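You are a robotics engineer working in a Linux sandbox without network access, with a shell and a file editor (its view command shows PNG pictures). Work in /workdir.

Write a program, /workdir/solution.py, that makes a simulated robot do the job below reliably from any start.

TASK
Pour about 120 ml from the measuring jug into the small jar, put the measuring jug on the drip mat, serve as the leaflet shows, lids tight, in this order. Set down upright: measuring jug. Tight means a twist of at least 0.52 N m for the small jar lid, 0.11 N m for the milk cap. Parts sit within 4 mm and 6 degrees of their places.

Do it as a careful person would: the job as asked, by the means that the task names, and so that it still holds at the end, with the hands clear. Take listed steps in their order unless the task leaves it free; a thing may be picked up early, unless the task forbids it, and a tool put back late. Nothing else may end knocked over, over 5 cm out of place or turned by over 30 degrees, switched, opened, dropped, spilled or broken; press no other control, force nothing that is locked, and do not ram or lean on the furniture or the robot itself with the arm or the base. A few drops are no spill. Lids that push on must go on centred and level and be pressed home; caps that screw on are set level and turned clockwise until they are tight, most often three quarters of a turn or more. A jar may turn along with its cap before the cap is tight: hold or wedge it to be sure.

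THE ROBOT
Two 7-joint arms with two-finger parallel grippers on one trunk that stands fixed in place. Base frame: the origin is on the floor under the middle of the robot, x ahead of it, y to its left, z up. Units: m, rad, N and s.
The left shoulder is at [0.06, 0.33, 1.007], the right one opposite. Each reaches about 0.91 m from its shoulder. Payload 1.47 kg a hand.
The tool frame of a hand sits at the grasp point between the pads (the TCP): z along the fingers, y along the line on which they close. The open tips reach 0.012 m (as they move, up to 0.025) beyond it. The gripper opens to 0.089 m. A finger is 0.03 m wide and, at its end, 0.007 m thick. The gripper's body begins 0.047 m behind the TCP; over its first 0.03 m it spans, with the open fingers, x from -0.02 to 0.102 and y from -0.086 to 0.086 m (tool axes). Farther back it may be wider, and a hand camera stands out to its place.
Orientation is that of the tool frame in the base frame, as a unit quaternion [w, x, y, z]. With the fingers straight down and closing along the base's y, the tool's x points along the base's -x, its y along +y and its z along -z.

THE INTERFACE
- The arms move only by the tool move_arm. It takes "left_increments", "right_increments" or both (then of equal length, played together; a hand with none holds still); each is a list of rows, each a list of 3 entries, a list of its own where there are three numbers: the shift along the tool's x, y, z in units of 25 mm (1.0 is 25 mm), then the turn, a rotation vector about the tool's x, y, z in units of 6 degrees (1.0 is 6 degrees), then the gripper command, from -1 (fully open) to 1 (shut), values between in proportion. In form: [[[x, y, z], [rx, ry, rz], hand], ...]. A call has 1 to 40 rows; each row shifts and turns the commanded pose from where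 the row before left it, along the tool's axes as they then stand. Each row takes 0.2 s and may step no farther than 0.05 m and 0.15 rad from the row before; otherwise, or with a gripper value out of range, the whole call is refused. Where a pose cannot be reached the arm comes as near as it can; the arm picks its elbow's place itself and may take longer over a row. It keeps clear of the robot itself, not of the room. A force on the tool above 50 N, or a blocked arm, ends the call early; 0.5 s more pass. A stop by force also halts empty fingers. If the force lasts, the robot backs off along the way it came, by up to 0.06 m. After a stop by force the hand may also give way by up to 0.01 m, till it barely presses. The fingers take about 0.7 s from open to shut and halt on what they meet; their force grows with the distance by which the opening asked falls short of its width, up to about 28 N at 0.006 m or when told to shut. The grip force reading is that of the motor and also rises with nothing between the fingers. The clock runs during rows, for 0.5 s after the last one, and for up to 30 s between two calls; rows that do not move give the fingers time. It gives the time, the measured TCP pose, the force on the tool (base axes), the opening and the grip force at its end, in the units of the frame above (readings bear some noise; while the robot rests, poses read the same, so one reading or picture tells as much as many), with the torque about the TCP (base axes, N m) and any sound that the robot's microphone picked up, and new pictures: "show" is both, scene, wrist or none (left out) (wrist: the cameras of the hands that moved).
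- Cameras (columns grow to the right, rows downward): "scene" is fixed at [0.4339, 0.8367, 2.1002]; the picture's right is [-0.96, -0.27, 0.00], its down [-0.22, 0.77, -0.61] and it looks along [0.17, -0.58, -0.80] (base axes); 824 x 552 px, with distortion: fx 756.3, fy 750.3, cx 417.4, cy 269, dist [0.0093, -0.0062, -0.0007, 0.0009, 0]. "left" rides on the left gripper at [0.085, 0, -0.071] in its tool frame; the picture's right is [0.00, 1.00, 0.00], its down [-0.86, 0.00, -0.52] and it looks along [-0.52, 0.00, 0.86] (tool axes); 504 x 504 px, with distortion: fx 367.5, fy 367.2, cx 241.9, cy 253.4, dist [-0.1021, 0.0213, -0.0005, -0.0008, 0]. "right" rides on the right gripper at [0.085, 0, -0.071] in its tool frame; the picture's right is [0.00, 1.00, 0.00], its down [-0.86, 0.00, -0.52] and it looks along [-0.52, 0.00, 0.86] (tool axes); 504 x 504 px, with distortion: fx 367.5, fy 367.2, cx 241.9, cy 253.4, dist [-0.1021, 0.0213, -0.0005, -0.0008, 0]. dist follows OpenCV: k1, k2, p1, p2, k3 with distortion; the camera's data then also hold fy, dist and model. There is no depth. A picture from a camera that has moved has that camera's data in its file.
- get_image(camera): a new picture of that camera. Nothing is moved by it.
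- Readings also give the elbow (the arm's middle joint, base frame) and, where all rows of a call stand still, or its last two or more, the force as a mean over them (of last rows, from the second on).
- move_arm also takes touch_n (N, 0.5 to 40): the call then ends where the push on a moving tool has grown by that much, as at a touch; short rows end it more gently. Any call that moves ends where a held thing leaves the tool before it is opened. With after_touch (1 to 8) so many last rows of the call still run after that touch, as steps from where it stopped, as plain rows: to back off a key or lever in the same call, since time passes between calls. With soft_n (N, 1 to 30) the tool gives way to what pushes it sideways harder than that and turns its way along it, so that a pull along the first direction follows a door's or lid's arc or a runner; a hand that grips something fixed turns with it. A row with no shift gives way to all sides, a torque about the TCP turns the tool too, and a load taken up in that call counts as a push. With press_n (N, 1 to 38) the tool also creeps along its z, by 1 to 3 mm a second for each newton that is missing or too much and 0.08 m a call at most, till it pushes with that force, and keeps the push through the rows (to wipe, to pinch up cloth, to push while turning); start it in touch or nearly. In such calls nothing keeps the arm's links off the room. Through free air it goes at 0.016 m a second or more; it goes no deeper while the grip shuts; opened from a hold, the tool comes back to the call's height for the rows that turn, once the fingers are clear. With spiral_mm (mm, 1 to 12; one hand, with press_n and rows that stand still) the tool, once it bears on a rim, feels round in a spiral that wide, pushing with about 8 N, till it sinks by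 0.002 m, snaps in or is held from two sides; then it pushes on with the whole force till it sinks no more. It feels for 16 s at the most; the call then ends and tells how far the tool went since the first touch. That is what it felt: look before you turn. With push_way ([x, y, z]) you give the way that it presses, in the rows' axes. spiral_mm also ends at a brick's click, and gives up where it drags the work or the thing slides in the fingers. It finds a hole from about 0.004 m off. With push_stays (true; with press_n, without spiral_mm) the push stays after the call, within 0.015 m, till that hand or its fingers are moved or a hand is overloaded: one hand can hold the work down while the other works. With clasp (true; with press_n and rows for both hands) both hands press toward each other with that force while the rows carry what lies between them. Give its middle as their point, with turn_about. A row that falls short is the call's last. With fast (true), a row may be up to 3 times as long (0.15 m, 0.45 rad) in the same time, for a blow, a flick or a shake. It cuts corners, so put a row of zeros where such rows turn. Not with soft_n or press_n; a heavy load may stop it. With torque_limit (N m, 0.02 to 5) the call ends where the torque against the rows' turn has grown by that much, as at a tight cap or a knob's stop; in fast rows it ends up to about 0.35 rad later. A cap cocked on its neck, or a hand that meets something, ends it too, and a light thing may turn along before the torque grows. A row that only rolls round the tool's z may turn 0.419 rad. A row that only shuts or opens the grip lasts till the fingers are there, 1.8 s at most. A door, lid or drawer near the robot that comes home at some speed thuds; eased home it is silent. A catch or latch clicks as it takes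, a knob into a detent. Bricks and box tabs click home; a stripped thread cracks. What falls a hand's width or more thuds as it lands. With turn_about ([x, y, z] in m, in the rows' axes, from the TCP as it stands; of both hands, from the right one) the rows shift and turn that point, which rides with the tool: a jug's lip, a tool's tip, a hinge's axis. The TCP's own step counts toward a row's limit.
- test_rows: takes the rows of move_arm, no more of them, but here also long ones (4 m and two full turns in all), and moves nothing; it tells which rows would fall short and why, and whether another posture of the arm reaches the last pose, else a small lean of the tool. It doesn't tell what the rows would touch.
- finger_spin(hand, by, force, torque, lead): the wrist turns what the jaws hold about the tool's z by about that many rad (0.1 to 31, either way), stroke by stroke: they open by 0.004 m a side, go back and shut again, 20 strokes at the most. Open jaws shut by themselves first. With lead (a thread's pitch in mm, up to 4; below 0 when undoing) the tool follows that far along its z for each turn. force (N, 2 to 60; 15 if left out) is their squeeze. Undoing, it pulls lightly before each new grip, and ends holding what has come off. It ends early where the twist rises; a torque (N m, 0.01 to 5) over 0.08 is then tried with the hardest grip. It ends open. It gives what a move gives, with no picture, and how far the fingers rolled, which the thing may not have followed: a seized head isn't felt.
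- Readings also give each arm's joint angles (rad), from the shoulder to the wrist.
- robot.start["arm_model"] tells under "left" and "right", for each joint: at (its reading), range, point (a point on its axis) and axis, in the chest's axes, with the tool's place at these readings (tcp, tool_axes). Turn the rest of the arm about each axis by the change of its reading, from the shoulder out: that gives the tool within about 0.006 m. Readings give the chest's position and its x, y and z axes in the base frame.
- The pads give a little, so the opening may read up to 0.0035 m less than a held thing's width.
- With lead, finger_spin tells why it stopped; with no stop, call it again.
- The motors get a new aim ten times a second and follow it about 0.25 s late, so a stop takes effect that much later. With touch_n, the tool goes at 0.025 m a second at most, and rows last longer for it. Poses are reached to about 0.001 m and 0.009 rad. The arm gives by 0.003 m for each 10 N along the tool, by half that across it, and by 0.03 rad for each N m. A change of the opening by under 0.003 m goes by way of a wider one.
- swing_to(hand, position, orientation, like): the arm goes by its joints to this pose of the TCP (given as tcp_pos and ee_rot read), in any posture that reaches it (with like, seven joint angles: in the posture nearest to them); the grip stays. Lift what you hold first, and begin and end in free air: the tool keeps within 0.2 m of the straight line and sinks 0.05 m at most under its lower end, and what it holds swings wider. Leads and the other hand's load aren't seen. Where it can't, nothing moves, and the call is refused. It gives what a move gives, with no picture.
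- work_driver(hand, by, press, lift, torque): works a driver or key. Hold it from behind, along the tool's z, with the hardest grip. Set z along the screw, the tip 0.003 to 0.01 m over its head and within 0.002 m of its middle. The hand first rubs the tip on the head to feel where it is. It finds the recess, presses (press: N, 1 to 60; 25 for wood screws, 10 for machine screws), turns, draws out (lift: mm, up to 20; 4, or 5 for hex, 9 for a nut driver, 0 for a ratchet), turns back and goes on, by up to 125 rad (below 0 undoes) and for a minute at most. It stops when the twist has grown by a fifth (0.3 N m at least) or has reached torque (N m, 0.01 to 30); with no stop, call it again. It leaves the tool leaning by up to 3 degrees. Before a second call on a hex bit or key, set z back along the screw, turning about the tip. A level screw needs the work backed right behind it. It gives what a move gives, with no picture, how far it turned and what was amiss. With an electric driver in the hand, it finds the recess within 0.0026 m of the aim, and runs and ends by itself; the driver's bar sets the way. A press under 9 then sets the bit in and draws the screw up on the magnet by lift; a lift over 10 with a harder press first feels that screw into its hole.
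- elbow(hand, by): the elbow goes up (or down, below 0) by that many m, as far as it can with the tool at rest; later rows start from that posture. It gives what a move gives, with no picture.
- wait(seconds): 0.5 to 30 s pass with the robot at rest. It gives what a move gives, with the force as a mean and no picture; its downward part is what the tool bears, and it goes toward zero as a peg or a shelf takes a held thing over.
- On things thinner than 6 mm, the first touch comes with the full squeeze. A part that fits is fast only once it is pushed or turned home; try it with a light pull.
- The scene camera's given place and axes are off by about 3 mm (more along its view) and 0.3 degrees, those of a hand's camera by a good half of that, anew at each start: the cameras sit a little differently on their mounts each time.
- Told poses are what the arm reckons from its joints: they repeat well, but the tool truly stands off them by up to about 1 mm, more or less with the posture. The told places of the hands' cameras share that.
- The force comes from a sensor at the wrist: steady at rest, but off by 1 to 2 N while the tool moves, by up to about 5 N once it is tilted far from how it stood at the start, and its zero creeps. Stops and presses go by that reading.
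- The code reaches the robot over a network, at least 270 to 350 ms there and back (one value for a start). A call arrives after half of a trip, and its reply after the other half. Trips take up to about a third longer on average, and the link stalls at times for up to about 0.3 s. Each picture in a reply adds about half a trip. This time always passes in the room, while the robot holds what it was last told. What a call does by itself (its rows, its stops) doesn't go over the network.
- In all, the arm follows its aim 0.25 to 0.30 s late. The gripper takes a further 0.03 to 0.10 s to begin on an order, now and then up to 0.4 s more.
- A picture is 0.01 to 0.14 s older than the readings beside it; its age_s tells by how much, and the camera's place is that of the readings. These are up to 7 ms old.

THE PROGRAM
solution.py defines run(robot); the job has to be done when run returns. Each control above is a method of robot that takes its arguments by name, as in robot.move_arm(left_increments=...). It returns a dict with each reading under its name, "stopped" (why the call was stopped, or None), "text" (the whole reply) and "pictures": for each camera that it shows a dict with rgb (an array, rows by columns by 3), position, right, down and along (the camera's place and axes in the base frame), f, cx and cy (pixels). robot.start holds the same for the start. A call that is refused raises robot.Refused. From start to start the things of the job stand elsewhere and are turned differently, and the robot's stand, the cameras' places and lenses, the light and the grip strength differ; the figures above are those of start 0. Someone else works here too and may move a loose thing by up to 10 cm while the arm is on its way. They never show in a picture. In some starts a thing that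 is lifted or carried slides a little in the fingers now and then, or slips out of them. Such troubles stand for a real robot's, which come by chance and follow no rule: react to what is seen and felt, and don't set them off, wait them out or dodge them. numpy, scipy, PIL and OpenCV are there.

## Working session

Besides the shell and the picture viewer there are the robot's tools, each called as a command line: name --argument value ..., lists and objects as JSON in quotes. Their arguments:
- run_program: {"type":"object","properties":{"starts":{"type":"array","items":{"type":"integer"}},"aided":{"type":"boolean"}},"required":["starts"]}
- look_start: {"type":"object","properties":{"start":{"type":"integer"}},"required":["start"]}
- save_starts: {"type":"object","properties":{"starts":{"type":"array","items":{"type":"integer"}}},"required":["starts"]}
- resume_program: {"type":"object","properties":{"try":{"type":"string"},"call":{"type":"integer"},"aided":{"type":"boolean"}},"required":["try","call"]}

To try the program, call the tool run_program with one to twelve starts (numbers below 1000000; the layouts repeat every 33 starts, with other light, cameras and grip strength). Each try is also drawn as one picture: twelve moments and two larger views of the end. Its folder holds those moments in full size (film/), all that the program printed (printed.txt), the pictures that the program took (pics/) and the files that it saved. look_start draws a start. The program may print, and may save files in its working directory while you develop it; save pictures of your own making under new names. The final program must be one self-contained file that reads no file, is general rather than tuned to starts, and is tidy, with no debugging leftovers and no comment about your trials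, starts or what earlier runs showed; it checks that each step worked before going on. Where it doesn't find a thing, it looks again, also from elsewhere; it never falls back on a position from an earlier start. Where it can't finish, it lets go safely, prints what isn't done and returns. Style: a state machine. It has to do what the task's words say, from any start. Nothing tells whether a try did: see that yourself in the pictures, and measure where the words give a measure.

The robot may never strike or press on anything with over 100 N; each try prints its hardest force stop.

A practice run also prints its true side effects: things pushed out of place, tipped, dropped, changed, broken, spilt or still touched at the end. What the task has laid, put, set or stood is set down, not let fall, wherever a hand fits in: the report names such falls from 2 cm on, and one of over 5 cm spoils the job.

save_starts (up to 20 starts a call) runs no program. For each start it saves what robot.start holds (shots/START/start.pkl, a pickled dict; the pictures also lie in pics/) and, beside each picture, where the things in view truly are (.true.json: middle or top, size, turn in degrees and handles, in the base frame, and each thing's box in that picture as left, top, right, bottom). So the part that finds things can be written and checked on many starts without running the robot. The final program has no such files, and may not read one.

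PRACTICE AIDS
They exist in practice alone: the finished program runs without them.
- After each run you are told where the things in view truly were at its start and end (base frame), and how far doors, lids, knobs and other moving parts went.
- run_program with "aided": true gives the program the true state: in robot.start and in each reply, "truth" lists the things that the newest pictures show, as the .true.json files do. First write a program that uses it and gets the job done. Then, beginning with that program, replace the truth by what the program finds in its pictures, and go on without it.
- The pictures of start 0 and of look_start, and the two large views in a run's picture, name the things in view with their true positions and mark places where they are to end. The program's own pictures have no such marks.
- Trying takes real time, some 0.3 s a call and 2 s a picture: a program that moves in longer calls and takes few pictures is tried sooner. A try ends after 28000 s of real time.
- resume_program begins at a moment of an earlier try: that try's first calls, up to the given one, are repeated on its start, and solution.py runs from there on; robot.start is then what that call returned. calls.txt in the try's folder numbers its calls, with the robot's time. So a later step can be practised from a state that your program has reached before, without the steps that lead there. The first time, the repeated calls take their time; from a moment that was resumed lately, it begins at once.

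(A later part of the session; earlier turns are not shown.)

run_program --starts '[11,44,15,48,81,23]' --aided true

```text
start 11: the program ran to its end; ended at 68 s after 29 calls; force stops 0; side effects: cb jar is still touched; cb jar/cap is still touched; picture: runs/007_start11/film.png
truly, at the start (base frame, m): measuring jug middle [0.738, 0.017, 0.961], turned 126.0 degrees; small jar middle [0.369, -0.162, 0.951], turned -6.0 degrees; drip mat middle [0.535, -0.053, 0.903], turned -91.0 degrees; little milk bottle middle [0.468, 0.484, 0.937], turned 103.0 degrees; syrup vial middle [0.442, -0.088, 0.914], turned -86.0 degrees; steel straw middle [0.43, 0.056, 0.988], turned -90.0 degrees; wooden stirrer middle [0.43, 0.016, 0.983], turned -90.0 degrees; order tag middle [0.43, 0.138, 0.931], turned -90.0 degrees; small jar lid middle [0.353, -0.16, 0.998], turned -6.0 degrees; milk cap middle [0.45, 0.199, 0.915], turned -117.0 degrees; vial cork middle [0.32, 0.134, 0.91], turned -176.0 degrees; pump collar middle [0.36, -0.05, 0.909], turned -84.0 degrees; waffle heat dial middle [0.582, -0.169, 0.964], turned to 0.0 degrees (shut 0.0, open 210.0); garnish holder middle [0.43, 0.22, 0.915], turned -90.0 degrees; serving board middle [0.565, 0.18, 0.913], turned -90.0 degrees; waffle iron lid middle [0.761, -0.268, 1.127], turned to -0.0 degrees (shut 0.0, open 86.0)
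truly, at the end (base frame, m): measuring jug middle [0.738, 0.017, 0.961], turned 126.0 degrees; small jar middle [0.566, 0.253, 0.965], turned -94.0 degrees; drip mat middle [0.535, -0.053, 0.903], turned -91.0 degrees; little milk bottle middle [0.468, 0.484, 0.937], turned 103.0 degrees; syrup vial middle [0.442, -0.088, 0.914], turned -86.0 degrees; steel straw middle [0.43, 0.056, 0.988], turned -90.0 degrees; wooden stirrer middle [0.43, 0.016, 0.983], turned -90.0 degrees; order tag middle [0.43, 0.138, 0.931], turned -90.0 degrees; small jar lid middle [0.567, 0.268, 1.012], turned -94.0 degrees; milk cap middle [0.45, 0.199, 0.915], turned -117.0 degrees; vial cork middle [0.32, 0.134, 0.91], turned -176.0 degrees; serving board middle [0.566, 0.18, 0.913], turned -90.0 degrees; garnish holder middle [0.43, 0.22, 0.915], turned -90.0 degrees; blender speed dial middle [0.7, 0.521, 1.066], turned to 0.0 degrees (shut 0.0, open 120.0); blender middle [0.791, 0.557, 1.106], turned -90.0 degrees; leaflet middle [0.935, 0.177, 1.045], turned -90.0 degrees
truly, parts that move: waffle heat dial turns from 0 (shut) to 210 (open) degrees: 0 at the start, 0 to 0 on the way, 0 at the end; waffle iron lid turns from 0 (shut) to 86 (open) degrees: -0 at the start, -0 to -0 on the way, -0 at the end; top counter unit drawer slides from 0 (shut) to 475 (open) mm: 0 at the start, 0 to 0 on the way, 0 at the end; blender speed dial turns from 0 (shut) to 120 (open) degrees: 0 at the start, 0 to 0 on the way, 0 at the end; frothing disc turns from 0 (shut) to 360 (open) degrees: 0 at the start, 0 to 0 on the way, 0 at the end
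reach 0 0.68 dq 0.009 err [-0.2 -0.1  0.1] t 4.0
reach 9 0.41 dq 0.016 err [ 0.  -0.1  0.1] t 6.7
grip [0.353, -0.1599, 1.0107] [-0.2, -0.1, 0.1] [0.03, -0.02, 0.0] 0.0636 yaw=-179.9 t=13.4  {}
lift [0.3535, -0.1591, 1.0703] [-0.2, -0.2, -2.2] [0.04, -0.01, 0.0] 0.0636 yaw=-179.9 t=15.2  {}
reach 0 0.67 dq 0.013 err [-0.1  0.5 -0.2] t 20.8
   TRUE small jar ([0.551, 0.263, 0.984], -156.0, 1)
   TRUE small jar lid ([0.564, 0.269, 1.031], -156.0, 0)
down [0.5655, 0.27, 1.0249] [-0.2, 0.2, -1.5] [-0.03, -0.05, -0.01] 0.0636 yaw=30.0 t=26.2 stopped in row 2 (left hand): the force on the tool changed by as much as was asked; the commanded pose now lies on the row's line, as far along as th {}
   TRUE small jar lid ([0.566, 0.27, 1.012], -156.0, 0)
   TRUE serving board ([0.565, 0.18, 0.913], -90.0, 0)
spiral [0.561, 0.2707, 1.0244] [1.7, -2.3, 5.4] [-0.28, -0.05, 0.04] 0.0631 yaw=32.5 t=44.5  {'the left tool went since the first touch': [-0.0043, 0.0001, -0.0005]}
   TRUE small jar lid ([0.561, 0.27, 1.013], -157.0, 2)
turn-15 [0.5633, 0.272, 1.0238] [4.2, -0.9, 13.4] [-0.04, -0.09, -0.21] 0.0631 yaw=46.7 t=48.0  {}
press [0.5643, 0.2722, 1.0095] [-2.5, -0.4, 36.5] [0.26, 0.41, -0.01] 0.0627 yaw=47.4 t=50.9  {}
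turn-15 [0.5656, 0.2721, 1.0093] [0.9, 0.5, 35.4] [0.37, 0.48, -0.46] 0.0627 yaw=61.5 t=53.9  {}
   TRUE small jar ([0.556, 0.259, 0.965], -130.0, 0)
   TRUE small jar lid ([0.566, 0.271, 1.012], -130.0, 0)
   TRUE serving board ([0.565, 0.18, 0.913], -90.0, 0)
side [0.5657, 0.2719, 1.0092] [-3.2, 1.4, 37.6] [0.33, 0.53, -0.14] 0.0631 yaw=62.3 t=55.7  {}
turn-10 [0.5658, 0.2717, 1.0091] [-1.6, 1.4, 35.1] [0.25, 0.6, -0.4] 0.0631 yaw=71.8 t=57.6  {}
side [0.5661, 0.2716, 1.0091] [-6.7, 0.8, 37.4] [0.21, 0.67, -0.13] 0.0631 yaw=72.4 t=58.8  {}
turn-10 [0.5661, 0.2711, 1.0089] [-6.3, 1.4, 37.6] [0.19, 0.86, -0.41] 0.0631 yaw=81.7 t=60.9  {}
side [0.5664, 0.271, 1.0089] [-8.4, 1.1, 37.0] [0.07, 0.75, -0.18] 0.0631 yaw=82.1 t=62.1  {}
turn-10 [0.5662, 0.2727, 1.0085] [-9.2, 3.5, 36.6] [-0.06, 0.81, -0.47] 0.0631 yaw=91.8 t=64.2  {}
side [0.5664, 0.2726, 1.0085] [-11.4, 3.4, 37.0] [-0.04, 0.85, -0.28] 0.0631 yaw=92.1 t=65.3  {}
turn-10 [0.5662, 0.2719, 1.0087] [-13.3, 2.5, 35.5] [-0.11, 0.8, -0.5] 0.0631 yaw=101.4 t=67.3  {}
   TRUE small jar ([0.566, 0.253, 0.965], -94.0, 0)
   TRUE small jar lid ([0.567, 0.268, 1.012], -94.0, 0)
   TRUE serving board ([0.566, 0.18, 0.913], -90.0, 0)

start 44: the program crashed; ended at 23 s after 11 calls; force stops 0; side effects: none; picture: runs/007_start44/film.png
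truly, at the start (base frame, m): measuring jug middle [0.738, 0.017, 0.961], turned 126.0 degrees; small jar middle [0.369, -0.162, 0.951], turned -6.0 degrees; drip mat middle [0.535, -0.053, 0.903], turned -91.0 degrees; little milk bottle middle [0.468, 0.485, 0.937], turned 103.0 degrees; syrup vial middle [0.442, -0.088, 0.914], turned -86.0 degrees; steel straw middle [0.43, 0.056, 0.988], turned -90.0 degrees; wooden stirrer middle [0.43, 0.016, 0.983], turned -90.0 degrees; order tag middle [0.43, 0.138, 0.931], turned -90.0 degrees; small jar lid middle [0.353, -0.16, 0.998], turned -6.0 degrees; milk cap middle [0.45, 0.199, 0.915], turned -117.0 degrees; vial cork middle [0.32, 0.134, 0.91], turned -176.0 degrees; pump collar middle [0.36, -0.05, 0.909], turned -84.0 degrees; waffle heat dial middle [0.582, -0.169, 0.964], turned to 0.0 degrees (shut 0.0, open 210.0); garnish holder middle [0.43, 0.22, 0.915], turned -90.0 degrees; waffle iron lid middle [0.761, -0.268, 1.127], turned to -0.0 degrees (shut 0.0, open 86.0)
truly, at the end (base frame, m): measuring jug middle [0.738, 0.017, 0.961], turned 126.0 degrees; small jar middle [0.353, -0.175, 0.951], turned -90.0 degrees; drip mat middle [0.535, -0.053, 0.903], turned -91.0 degrees; little milk bottle middle [0.468, 0.485, 0.937], turned 103.0 degrees; syrup vial middle [0.442, -0.088, 0.914], turned -86.0 degrees; steel straw middle [0.43, 0.056, 0.988], turned -90.0 degrees; wooden stirrer middle [0.43, 0.016, 0.983], turned -90.0 degrees; order tag middle [0.43, 0.138, 0.931], turned -90.0 degrees; small jar lid middle [0.353, -0.159, 0.998], turned -90.0 degrees; milk cap middle [0.45, 0.199, 0.915], turned -117.0 degrees; vial cork middle [0.32, 0.134, 0.91], turned -176.0 degrees; pump collar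 middle [0.36, -0.05, 0.909], turned -84.0 degrees; waffle heat dial middle [0.582, -0.169, 0.964], turned to 0.0 degrees (shut 0.0, open 210.0); top counter unit drawer middle [0.502, -0.299, 0.779], slid to 0.0 (shut 0.0, open 0.475); garnish holder middle [0.43, 0.22, 0.915], turned -90.0 degrees; serving board middle [0.565, 0.18, 0.913], turned -90.0 degrees
truly, parts that move: waffle heat dial turns from 0 (shut) to 210 (open) degrees: 0 at the start, 0 to 0 on the way, 0 at the end; waffle iron lid turns from 0 (shut) to 86 (open) degrees: -0 at the start, -0 to -0 on the way, -0 at the end; top counter unit drawer slides from 0 (shut) to 475 (open) mm: 0 at the start, 0 to 0 on the way, 0 at the end
reach 0 0.68 dq 0.013 err [ 0.1  0.1 -0.1] t 3.9
reach 0 1.12 dq 0.036 err [ 0.1 -0.2  0.1] t 10.6
grip [0.3523, -0.1593, 1.01] [-0.1, -0.1, -0.1] [0.01, -0.01, 0.0] 0.0636 yaw=100.3 t=16.2  {}
lift [0.3529, -0.1599, 1.0137] [-0.2, 0.1, -2.1] [0.0, -0.03, 0.0] 0.0636 yaw=100.4 t=17.3  {}
turn84 [0.3532, -0.1598, 1.0145] [-0.1, 0.1, -2.1] [0.0, -0.03, 0.0] 0.0636 yaw=16.3 t=19.7  {}
   TRUE small jar ([0.353, -0.175, 0.951], -90.0, 0)
   TRUE small jar lid ([0.353, -0.159, 0.998], -90.0, 0)
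Traceback (most recent call last):
  File "solution.py", line 609, in run
    p=e.reach(R,[[backed(tool_pose(H,y+180,pi),.06),tool_pose(H,y+180,pi)] for pi in (25,30,35,40)]+[[backed(tool_pose(H,y,pi),.06),tool_pose(H,y,pi)] for pi in (125,130,135)],[.04],JAR)
  File "solution.py", line 576, in reach
    raise Exception('no plan %d'%len(P))
Exception: no plan 0

start 15: the program ran to its end; ended at 111 s after 59 calls; force stops 0; side effects: cb cap is still touched; picture: runs/007_start15/film.png
truly, at the start (base frame, m): measuring jug middle [0.817, 0.146, 0.961], turned -55.0 degrees; small jar middle [0.446, -0.304, 0.951], turned 119.0 degrees; drip mat middle [0.569, -0.139, 0.903], turned 179.0 degrees; little milk bottle middle [0.409, 0.326, 0.937], turned 118.0 degrees; syrup vial middle [0.408, 0.199, 0.931], turned -154.0 degrees; steel straw middle [0.497, -0.009, 0.988], turned -91.0 degrees; wooden stirrer middle [0.496, -0.049, 0.983], turned -91.0 degrees; order tag middle [0.498, 0.073, 0.931], turned -91.0 degrees; small jar lid middle [0.454, -0.317, 0.998], turned 119.0 degrees; milk cap middle [0.43, -0.028, 0.907], turned 9.0 degrees; vial cork middle [0.397, 0.112, 0.91], turned -26.0 degrees; pump collar middle [0.41, -0.1, 0.909], turned -84.0 degrees; waffle heat dial middle [0.632, -0.219, 0.964], turned to 0.0 degrees (shut 0.0, open 210.0); garnish holder middle [0.499, 0.155, 0.915], turned -91.0 degrees
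truly, at the end (base frame, m): measuring jug middle [0.817, 0.146, 0.961], turned -55.0 degrees; small jar middle [0.446, -0.304, 0.951], turned 119.0 degrees; drip mat middle [0.569, -0.139, 0.903], turned 179.0 degrees; little milk bottle middle [0.414, 0.385, 0.937], turned 108.0 degrees; syrup vial middle [0.408, 0.199, 0.931], turned -154.0 degrees; steel straw middle [0.497, -0.009, 0.988], turned -91.0 degrees; wooden stirrer middle [0.496, -0.049, 0.983], turned -91.0 degrees; order tag middle [0.498, 0.073, 0.931], turned -91.0 degrees; small jar lid middle [0.454, -0.317, 0.998], turned 119.0 degrees; milk cap middle [0.414, 0.385, 0.97], turned -112.0 degrees; vial cork middle [0.397, 0.112, 0.91], turned -26.0 degrees; garnish holder middle [0.499, 0.155, 0.915], turned -91.0 degrees; serving board middle [0.614, 0.13, 0.913], turned -90.0 degrees; blender speed dial middle [0.75, 0.471, 1.066], turned to 0.0 degrees (shut 0.0, open 120.0); pulse key middle [0.755, 0.541, 1.059], slid to -0.0 (shut 0.0, open 0.002)
truly, parts that move: waffle heat dial turns from 0 (shut) to 210 (open) degrees: 0 at the start, 0 to 0 on the way, 0 at the end; blender speed dial turns from 0 (shut) to 120 (open) degrees: 0 at the start, 0 to 0 on the way, 0 at the end; pulse key slides from 0 (shut) to 2 (open) mm: -0 at the start, -0 to -0 on the way, -0 at the end; top counter unit drawer slides from 0 (shut) to 475 (open) mm: 0 at the start, 0 to 0 on the way, 0 at the end
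milk bottle ([0.412, 0.384, 0.937], 115.0, 0)
   TRUE milk cap ([0.412, 0.384, 0.974], -41.0, 0)
turn50 [0.4125, 0.3844, 0.993] [-1.1, -0.2, 10.1] [-0.06, 0.02, 0.03] 0.0335 yaw=-59.7 t=77.7  {}
   TRUE little milk bottle ([0.412, 0.385, 0.937], 113.0, 0)
   TRUE milk cap ([0.412, 0.385, 0.973], -91.0, 0)
turn50 [0.4118, 0.3839, 0.9926] [-2.4, 0.0, 11.1] [-0.04, 0.11, 0.04] 0.0335 yaw=-109.6 t=80.2  {}
   TRUE little milk bottle ([0.412, 0.385, 0.937], 113.0, 0)
   TRUE milk cap ([0.412, 0.385, 0.973], -140.0, 0)
turn50 [0.4112, 0.385, 0.9921] [-2.7, 0.9, 11.8] [-0.06, 0.06, 0.02] 0.0335 yaw=-159.6 t=82.7  {}
   TRUE little milk bottle ([0.413, 0.385, 0.937], 112.0, 0)
   TRUE milk cap ([0.413, 0.385, 0.973], 170.0, 0)
turn-250 [0.411, 0.385, 0.986] [0.1, 0.2, 0.1] [-0.02, 0.0, 0.01] 0.0497 yaw=90.3 t=87.8  {}
turn50 [0.4122, 0.3848, 0.9854] [-0.7, -1.3, 10.9] [-0.04, 0.15, 0.03] 0.0328 yaw=40.2 t=91.0  {}
   TRUE little milk bottle ([0.413, 0.385, 0.937], 111.0, 0)
   TRUE milk cap ([0.413, 0.386, 0.972], 119.0, 0)
turn50 [0.4127, 0.3851, 0.985] [-3.7, 0.6, 13.0] [0.0, 0.09, 0.02] 0.0328 yaw=-9.8 t=93.7  {}
   TRUE little milk bottle ([0.413, 0.385, 0.937], 111.0, 0)
   TRUE milk cap ([0.413, 0.385, 0.972], 69.0, 0)
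turn50 [0.4128, 0.3852, 0.9845] [-1.3, 0.9, 10.6] [-0.13, 0.0, 0.04] 0.0328 yaw=-59.6 t=96.2  {}
   TRUE little milk bottle ([0.413, 0.385, 0.937], 110.0, 0)
   TRUE milk cap ([0.413, 0.385, 0.971], 19.0, 0)
turn50 [0.4131, 0.3852, 0.984] [0.5, 0.7, 11.7] [-0.02, 0.08, 0.03] 0.0328 yaw=-109.6 t=98.7  {}
   TRUE little milk bottle ([0.413, 0.385, 0.937], 110.0, 0)
   TRUE milk cap ([0.413, 0.385, 0.971], -31.0, 0)
turn50 [0.4133, 0.3848, 0.9836] [0.3, -0.2, 12.5] [-0.1, -0.02, 0.02] 0.0328 yaw=-159.6 t=101.3  {}
   TRUE little milk bottle ([0.413, 0.385, 0.937], 109.0, 0)
   TRUE milk cap ([0.413, 0.385, 0.971], -81.0, 0)
turn10 [0.4137, 0.3847, 0.9835] [-2.0, 0.1, 19.0] [-0.11, 0.05, 0.03] 0.0328 yaw=-169.7 t=104.3  {}
   TRUE little milk bottle ([0.413, 0.385, 0.937], 109.0, 0)
   TRUE milk cap ([0.414, 0.385, 0.97], -91.0, 0)
turn10 [0.4138, 0.3844, 0.9833] [-3.0, 1.9, 24.2] [-0.07, 0.03, 0.03] 0.0328 yaw=-179.4 t=107.2  {}
   TRUE little milk bottle ([0.414, 0.385, 0.937], 109.0, 0)
   TRUE milk cap ([0.414, 0.385, 0.97], -101.0, 0)
turn10 [0.4145, 0.3847, 0.9829] [-3.4, -0.5, 29.8] [0.0, -0.03, 0.12] 0.0328 yaw=170.6 t=110.2  {}
   TRUE little milk bottle ([0.414, 0.385, 0.937], 108.0, 0)
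   TRUE milk cap ([0.414, 0.385, 0.97], -111.0, 0)

start 48: the program ran to its end; ended at 50 s after 38 calls; force stops 0; side effects: cb cork is still touched; picture: runs/007_start48/film.png
truly, at the start (base frame, m): measuring jug middle [0.817, 0.146, 0.961], turned -55.0 degrees; small jar middle [0.446, -0.304, 0.951], turned 119.0 degrees; drip mat middle [0.569, -0.139, 0.903], turned 179.0 degrees; little milk bottle middle [0.409, 0.326, 0.937], turned 118.0 degrees; syrup vial middle [0.408, 0.199, 0.931], turned -154.0 degrees; steel straw middle [0.497, -0.009, 0.988], turned -91.0 degrees; wooden stirrer middle [0.496, -0.049, 0.983], turned -91.0 degrees; order tag middle [0.498, 0.073, 0.931], turned -91.0 degrees; small jar lid middle [0.454, -0.317, 0.998], turned 119.0 degrees; milk cap middle [0.43, -0.028, 0.907], turned 9.0 degrees; vial cork middle [0.397, 0.112, 0.91], turned -26.0 degrees; pump collar middle [0.41, -0.1, 0.909], turned -84.0 degrees; garnish holder middle [0.499, 0.155, 0.915], turned -91.0 degrees; waffle heat dial middle [0.632, -0.219, 0.964], turned to 0.0 degrees (shut 0.0, open 210.0)
truly, at the end (base frame, m): measuring jug middle [0.817, 0.146, 0.961], turned -55.0 degrees; small jar middle [0.446, -0.304, 0.951], turned 119.0 degrees; drip mat middle [0.569, -0.139, 0.903], turned 179.0 degrees; little milk bottle middle [0.409, 0.326, 0.937], turned 118.0 degrees; syrup vial middle [0.636, 0.064, 0.943], turned -93.0 degrees; steel straw middle [0.497, -0.009, 0.988], turned -91.0 degrees; wooden stirrer middle [0.496, -0.049, 0.983], turned -91.0 degrees; order tag middle [0.498, 0.073, 0.931], turned -91.0 degrees; small jar lid middle [0.454, -0.317, 0.998], turned 119.0 degrees; milk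 cap middle [0.43, -0.028, 0.907], turned 9.0 degrees; vial cork middle [0.636, 0.064, 0.978], turned -26.0 degrees; serving board middle [0.615, 0.13, 0.913], turned -90.0 degrees; garnish holder middle [0.499, 0.155, 0.915], turned -91.0 degrees; waffle heat dial middle [0.632, -0.219, 0.964], turned to 0.0 degrees (shut 0.0, open 210.0); pump collar middle [0.41, -0.1, 0.909], turned -84.0 degrees; leaflet middle [0.971, 0.18, 1.045], turned -91.0 degrees
truly, parts that move: waffle heat dial turns from 0 (shut) to 210 (open) degrees: 0 at the start, 0 to 0 on the way, 0 at the end; blender speed dial turns from 0 (shut) to 120 (open) degrees: 0 at the start, 0 to 0 on the way, 0 at the end; right counter cupboard door turns from 0 (shut) to 108 (open) degrees: 0 at the start, 0 to 0 on the way, 0 at the end
rip [0.4084, 0.1992, 0.9515] [-0.2, 0.0, 0.7] [0.05, -0.03, -0.01] 0.0276 yaw=-140.0 t=6.7  {}
lift [0.408, 0.1992, 1.0121] [-0.1, 0.3, -0.1] [-0.02, -0.05, 0.02] 0.0276 yaw=-140.1 t=8.3  {}
reach 14 0.46 dq 0.06 err [ 0.6  0.2 -0. ] t 10.6
   TRUE syrup vial ([0.637, 0.064, 0.964], -94.0, 0)
down [0.6361, 0.0643, 0.9755] [-1.0, 0.2, -0.4] [0.06, 0.01, 0.02] 0.0276 yaw=-80.0 t=15.2 stopped in row 1 (left hand): the force on the tool changed by as much as was asked; the commanded pose now lies on the row's line, as far along as th {}
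spiral [0.6356, 0.0646, 0.9634] [0.0, -0.4, 0.6] [0.05, 0.04, -0.01] 0.0276 yaw=-80.1 t=19.6 stopped in row 3 (left hand): it sank and bears again, or is held from two sides; the commanded pose is now the measured one {'the left tool went since the first touch': [-0.0009, 0.0008, -0.0122]}
   TRUE syrup vial ([0.636, 0.064, 0.943], -94.0, 0)
   TRUE syrup vial ([0.636, 0.064, 0.943], -94.0, 0)
reach 13 0.51 dq 0.019 err [-0.5  0.1  0.3] t 25.6
grip [0.3967, 0.1127, 0.9336] [0.3, 0.1, 0.2] [-0.01, 0.05, 0.0] 0.0237 yaw=-99.5 t=30.3  {}
lift [0.3962, 0.1128, 0.9934] [0.0, 0.0, -0.1] [-0.01, 0.02, 0.0] 0.0237 yaw=-99.5 t=31.9  {}
reach 13 0.98 dq 0.044 err [-0.1  0.1 -0.3] t 34.6
   TRUE vial cork ([0.636, 0.063, 0.994], -26.0, 0)
set [0.6364, 0.0636, 0.9985] [0.2, 0.2, 0.8] [0.01, 0.09, 0.01] 0.0237 yaw=-100.0 t=39.7 stopped in row 2 (left hand): the force on the tool changed by as much as was asked; the commanded pose now lies on the row's line, as far along as th {}
   TRUE syrup vial ([0.636, 0.064, 0.943], -93.0, 0)
   TRUE vial cork ([0.636, 0.064, 0.976], -26.0, 1)
push [0.6363, 0.0639, 0.9984] [-0.4, -0.4, 2.9] [-0.03, 0.07, 0.02] 0.0237 yaw=-100.0 t=41.2  {}
push [0.6363, 0.0638, 0.9983] [-0.6, 0.3, 4.2] [0.0, 0.06, 0.01] 0.0237 yaw=-100.0 t=42.2  {}
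push [0.6363, 0.0637, 0.9983] [-0.8, 0.4, 5.7] [0.03, 0.09, 0.01] 0.0237 yaw=-100.0 t=43.3  {}
push [0.6363, 0.0638, 0.9982] [-1.1, -0.3, 7.6] [0.04, 0.14, 0.01] 0.0237 yaw=-100.0 t=44.4  {}
push [0.6363, 0.0636, 0.9981] [-1.6, 0.8, 9.0] [0.01, 0.14, 0.01] 0.0237 yaw=-99.9 t=45.4  {}
push [0.6364, 0.0637, 0.998] [-2.1, 0.4, 11.3] [0.01, 0.17, 0.01] 0.0237 yaw=-100.0 t=46.5  {}
push [0.6362, 0.0635, 0.9979] [-2.2, 1.2, 12.6] [0.04, 0.2, 0.01] 0.0237 yaw=-99.9 t=47.5  {}
   TRUE syrup vial ([0.636, 0.064, 0.943], -93.0, 0)
   TRUE vial cork ([0.636, 0.063, 0.975], -26.0, 1)
   TRUE syrup vial ([0.636, 0.064, 0.943], -93.0, 0)
   TRUE vial cork ([0.636, 0.064, 0.977], -26.0, 1)

start 81: the program crashed; ended at 87 s after 40 calls; force stops 0; side effects: cb ticket is still touched; picture: runs/007_start81/film.png
truly, at the start (base frame, m): measuring jug middle [0.817, 0.146, 0.961], turned -55.0 degrees; small jar middle [0.446, -0.304, 0.951], turned 119.0 degrees; drip mat middle [0.569, -0.139, 0.903], turned 179.0 degrees; little milk bottle middle [0.409, 0.326, 0.937], turned 118.0 degrees; syrup vial middle [0.408, 0.199, 0.931], turned -154.0 degrees; steel straw middle [0.497, -0.009, 0.988], turned -91.0 degrees; wooden stirrer middle [0.496, -0.049, 0.983], turned -91.0 degrees; order tag middle [0.498, 0.073, 0.931], turned -91.0 degrees; small jar lid middle [0.454, -0.317, 0.998], turned 119.0 degrees; milk cap middle [0.43, -0.028, 0.907], turned 9.0 degrees; vial cork middle [0.397, 0.112, 0.91], turned -26.0 degrees; pump collar middle [0.41, -0.1, 0.909], turned -84.0 degrees; garnish holder middle [0.499, 0.155, 0.915], turned -91.0 degrees
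truly, at the end (base frame, m): measuring jug middle [0.817, 0.146, 0.961], turned -55.0 degrees; small jar middle [0.446, -0.304, 0.951], turned 119.0 degrees; drip mat middle [0.569, -0.139, 0.903], turned 179.0 degrees; little milk bottle middle [0.409, 0.326, 0.937], turned 118.0 degrees; syrup vial middle [0.408, 0.199, 0.931], turned -154.0 degrees; steel straw middle [0.649, 0.007, 0.984], turned -131.0 degrees; wooden stirrer middle [0.592, 0.009, 0.979], turned -101.0 degrees; order tag middle [0.498, 0.073, 0.991], turned -91.0 degrees; small jar lid middle [0.454, -0.317, 0.998], turned 119.0 degrees; milk cap middle [0.43, -0.028, 0.907], turned 9.0 degrees; vial cork middle [0.397, 0.112, 0.91], turned -26.0 degrees; garnish holder middle [0.499, 0.155, 0.915], turned -91.0 degrees; serving board middle [0.615, 0.13, 0.913], turned -90.0 degrees; pump collar middle [0.41, -0.1, 0.909], turned -84.0 degrees; waffle heat dial middle [0.632, -0.219, 0.964], turned to 0.0 degrees (shut 0.0, open 210.0)
truly, parts that move: waffle heat dial turns from 0 (shut) to 210 (open) degrees: 0 at the start, 0 to 0 on the way, 0 at the end; waffle iron lid turns from 0 (shut) to 86 (open) degrees: -0 at the start, -0 to -0 on the way, -0 at the end; top counter unit drawer slides from 0 (shut) to 475 (open) mm: 0 at the start, 0 to 0 on the way, 0 at the end
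=100.1 t=8.3  {}
lift [0.4961, -0.0093, 1.0998] [0.2, -0.9, -0.1] [0.07, 0.01, 0.0] 0.0116 yaw=100.1 t=9.7  {}
reach 3 0.37 dq 0.051 err [ 0.2 -0.  -0.7] t 11.5
   TRUE steel straw ([0.65, 0.008, 1.016], -131.0, 0)
down [0.6489, 0.0075, 1.0449] [-0.2, 0.4, 1.0] [0.01, 0.03, 0.01] 0.0116 yaw=60.0 t=16.9 stopped in row 2 (right hand): the force on the tool changed by as much as was asked; the commanded pose now lies on the row's line, as far along as t {}
spiral [0.6488, 0.0071, 1.0446] [0.4, 1.7, 3.8] [0.17, 0.06, 0.05] 0.0116 yaw=59.8 t=34.4  {'the right tool went since the first touch': [-0.0001, -0.0003, -0.0002]}
   TRUE steel straw ([0.65, 0.007, 0.984], -131.0, 0)
   TRUE steel straw ([0.649, 0.007, 0.984], -131.0, 0)
reach 4 0.35 dq 0.014 err [-0.7 -0.1  0.4] t 40.0
grip [0.4961, -0.0491, 1.0452] [0.4, 0.2, 1.2] [-0.06, 0.02, 0.04] 0.0133 yaw=80.3 t=44.5  {}
lift [0.4954, -0.0495, 1.0955] [0.1, 0.0, 0.0] [-0.01, 0.01, 0.04] 0.0133 yaw=80.3 t=46.0  {}
reach 3 0.35 dq 0.13 err [0.6 0.1 0.2] t 47.6
   TRUE wooden stirrer ([0.596, 0.009, 1.009], -111.0, 0)
down [0.5953, 0.0081, 1.0611] [0.5, -0.3, 0.2] [0.01, 0.06, 0.06] 0.0133 yaw=60.1 t=52.1 stopped in row 1 (right hand): the force on the tool changed by as much as was asked; the commanded pose now lies on the row's line, as far along as t {}
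spiral [0.5946, 0.0074, 1.0405] [1.2, 0.4, 4.0] [0.01, -0.09, 0.01] 0.0136 yaw=59.7 t=71.4  {'the right tool went since the first touch': [-0.0009, -0.0001, -0.0007]}
   TRUE wooden stirrer ([0.595, 0.008, 0.979], -101.0, 0)
   TRUE wooden stirrer ([0.592, 0.009, 0.979], -101.0, 2)
reach 0 0.5 dq 0.008 err [0.7 0.3 0.3] t 78.0
reach 0 0.47 dq 0.235 err [ 0.3  0.4 -0.1] t 80.3
grip [0.498, 0.0732, 0.9591] [0.0, -0.7, 0.3] [0.11, 0.0, 0.01] 0.0048 yaw=-91.1 t=85.5  {}
lift [0.4977, 0.0729, 1.0192] [-0.4, -0.9, 0.4] [0.15, -0.05, 0.01] 0.0048 yaw=-91.1 t=86.9  {}
Traceback (most recent call last):
  File "solution.py", line 661, in run
    g=e.hover(L,e.hole(40,-40.3)+Z*.051,pi,[h-y-90],[N],.008)
  File "solution.py", line 584, in hover
    p=s.reach(a,[[tool_pose(pt+Z*.06,x,pitch),tool_pose(pt,x,pitch)] for x in H],[a.width],skip,up=(a.pose[2,:3],25))
  File "solution.py", line 576, in reach
    raise Exception('no plan %d'%len(P))
Exception: no plan 0

start 23: the program ran to its end; ended at 19 s after 11 calls; force stops 0; side effects: jug is still touched; picture: runs/007_start23/film.png
truly, at the start (base frame, m): measuring jug middle [0.861, 0.232, 0.961], turned -6.0 degrees; small jar middle [0.58, -0.146, 0.951], turned -90.0 degrees; drip mat middle [0.64, 0.005, 0.903], turned -90.0 degrees; little milk bottle middle [0.444, 0.191, 0.937], turned 54.0 degrees; syrup vial middle [0.556, 0.577, 0.931], turned 170.0 degrees; steel straw middle [0.527, 0.096, 0.988], turned -90.0 degrees; wooden stirrer middle [0.527, 0.056, 0.983], turned -90.0 degrees; order tag middle [0.527, 0.178, 0.931], turned -90.0 degrees; small jar lid middle [0.58, -0.13, 0.998], turned -90.0 degrees; milk cap middle [0.61, 0.468, 0.907], turned 91.0 degrees; vial cork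 middle [0.403, 0.329, 0.91], turned 76.0 degrees; pump collar middle [0.46, 0.0, 0.909], turned -84.0 degrees
truly, at the end (base frame, m): measuring jug middle [0.694, 0.414, 1.037], turned -61.0 degrees; small jar middle [0.58, -0.146, 0.951], turned -90.0 degrees; drip mat middle [0.64, 0.005, 0.903], turned -90.0 degrees; little milk bottle middle [0.444, 0.191, 0.937], turned 54.0 degrees; steel straw middle [0.527, 0.096, 0.988], turned -90.0 degrees; wooden stirrer middle [0.527, 0.056, 0.983], turned -90.0 degrees; order tag middle [0.527, 0.178, 0.931], turned -90.0 degrees; small jar lid middle [0.58, -0.13, 0.998], turned -90.0 degrees; milk cap middle [0.61, 0.468, 0.907], turned 91.0 degrees; vial cork middle [0.403, 0.329, 0.91], turned 76.0 degrees; blender speed dial middle [0.8, 0.571, 1.066], turned to 0.0 degrees (shut 0.0, open 120.0); pulse key middle [0.805, 0.641, 1.059], slid to -0.0 (shut 0.0, open 0.002); serving board middle [0.665, 0.23, 0.913], turned -90.0 degrees; blender middle [0.891, 0.607, 1.106], turned -90.0 degrees; frothing disc middle [0.906, 0.607, 1.125], turned to 0.0 degrees (shut 0.0, open 360.0); garnish holder middle [0.528, 0.26, 0.915], turned -90.0 degrees
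truly, parts that move: blender hood turns from 0 (shut) to 98 (open) degrees: -0 at the start, -0 to -0 on the way, -0 at the end; blender speed dial turns from 0 (shut) to 120 (open) degrees: 0 at the start, 0 to 0 on the way, 0 at the end; waffle heat dial turns from 0 (shut) to 210 (open) degrees: 0 at the start, 0 to 0 on the way, 0 at the end; pulse key slides from 0 (shut) to 2 (open) mm: -0 at the start, -0 to -0 on the way, -0 at the end; frothing disc turns from 0 (shut) to 360 (open) degrees: 0 at the start, 0 to 0 on the way, 0 at the end
reach 0 1.46 dq 0.007 err [-0.  -0.5 -0.3] t 6.8
grip [0.8389, 0.2352, 0.9756] [1.1, 0.3, 2.4] [-0.06, 0.06, -0.07] 0.0795 yaw=-5.3 t=11.9  {}
lift [0.8393, 0.2355, 1.0346] [0.6, 0.1, -2.0] [-0.01, 0.04, -0.05] 0.0795 yaw=-5.2 t=13.5  {}
   TRUE measuring jug ([0.868, 0.233, 1.02], -6.0, 0)
   TRUE measuring jug ([0.694, 0.414, 1.037], -61.0, 0)
```

```bash
cd /workdir; ls -ld --time-style=full-iso runs/007*
```

```text
drwxr-xr-x 4 agent agent 4096 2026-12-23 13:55:17.002073908 +0000 runs/007_start11
drwxr-xr-x 4 agent agent 4096 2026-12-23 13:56:27.306076873 +0000 runs/007_start15
drwxr-xr-x 4 agent agent 4096 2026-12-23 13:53:31.318069450 +0000 runs/007_start23
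drwxr-xr-x 4 agent agent 4096 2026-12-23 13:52:21.610066510 +0000 runs/007_start44
drwxr-xr-x 4 agent agent 4096 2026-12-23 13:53:58.770070608 +0000 runs/007_start48
drwxr-xr-x 4 agent agent 4096 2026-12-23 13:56:00.094075725 +0000 runs/007_start81
```

```bash
cd /workdir && ls && wc -l src/* dev/*
```

```text
dev
pics
runs
shots
solution.py
src
start0
tmp
   12 src/00_head.py
  141 src/10_geometry.py
  142 src/20_model.py
  247 src/30_motion.py
   56 dev/base0.py
  114 dev/exp.py
   21 dev/kin0.py
   18 dev/mont.py
   21 dev/pic.py
   11 dev/room0.py
  783 total
```

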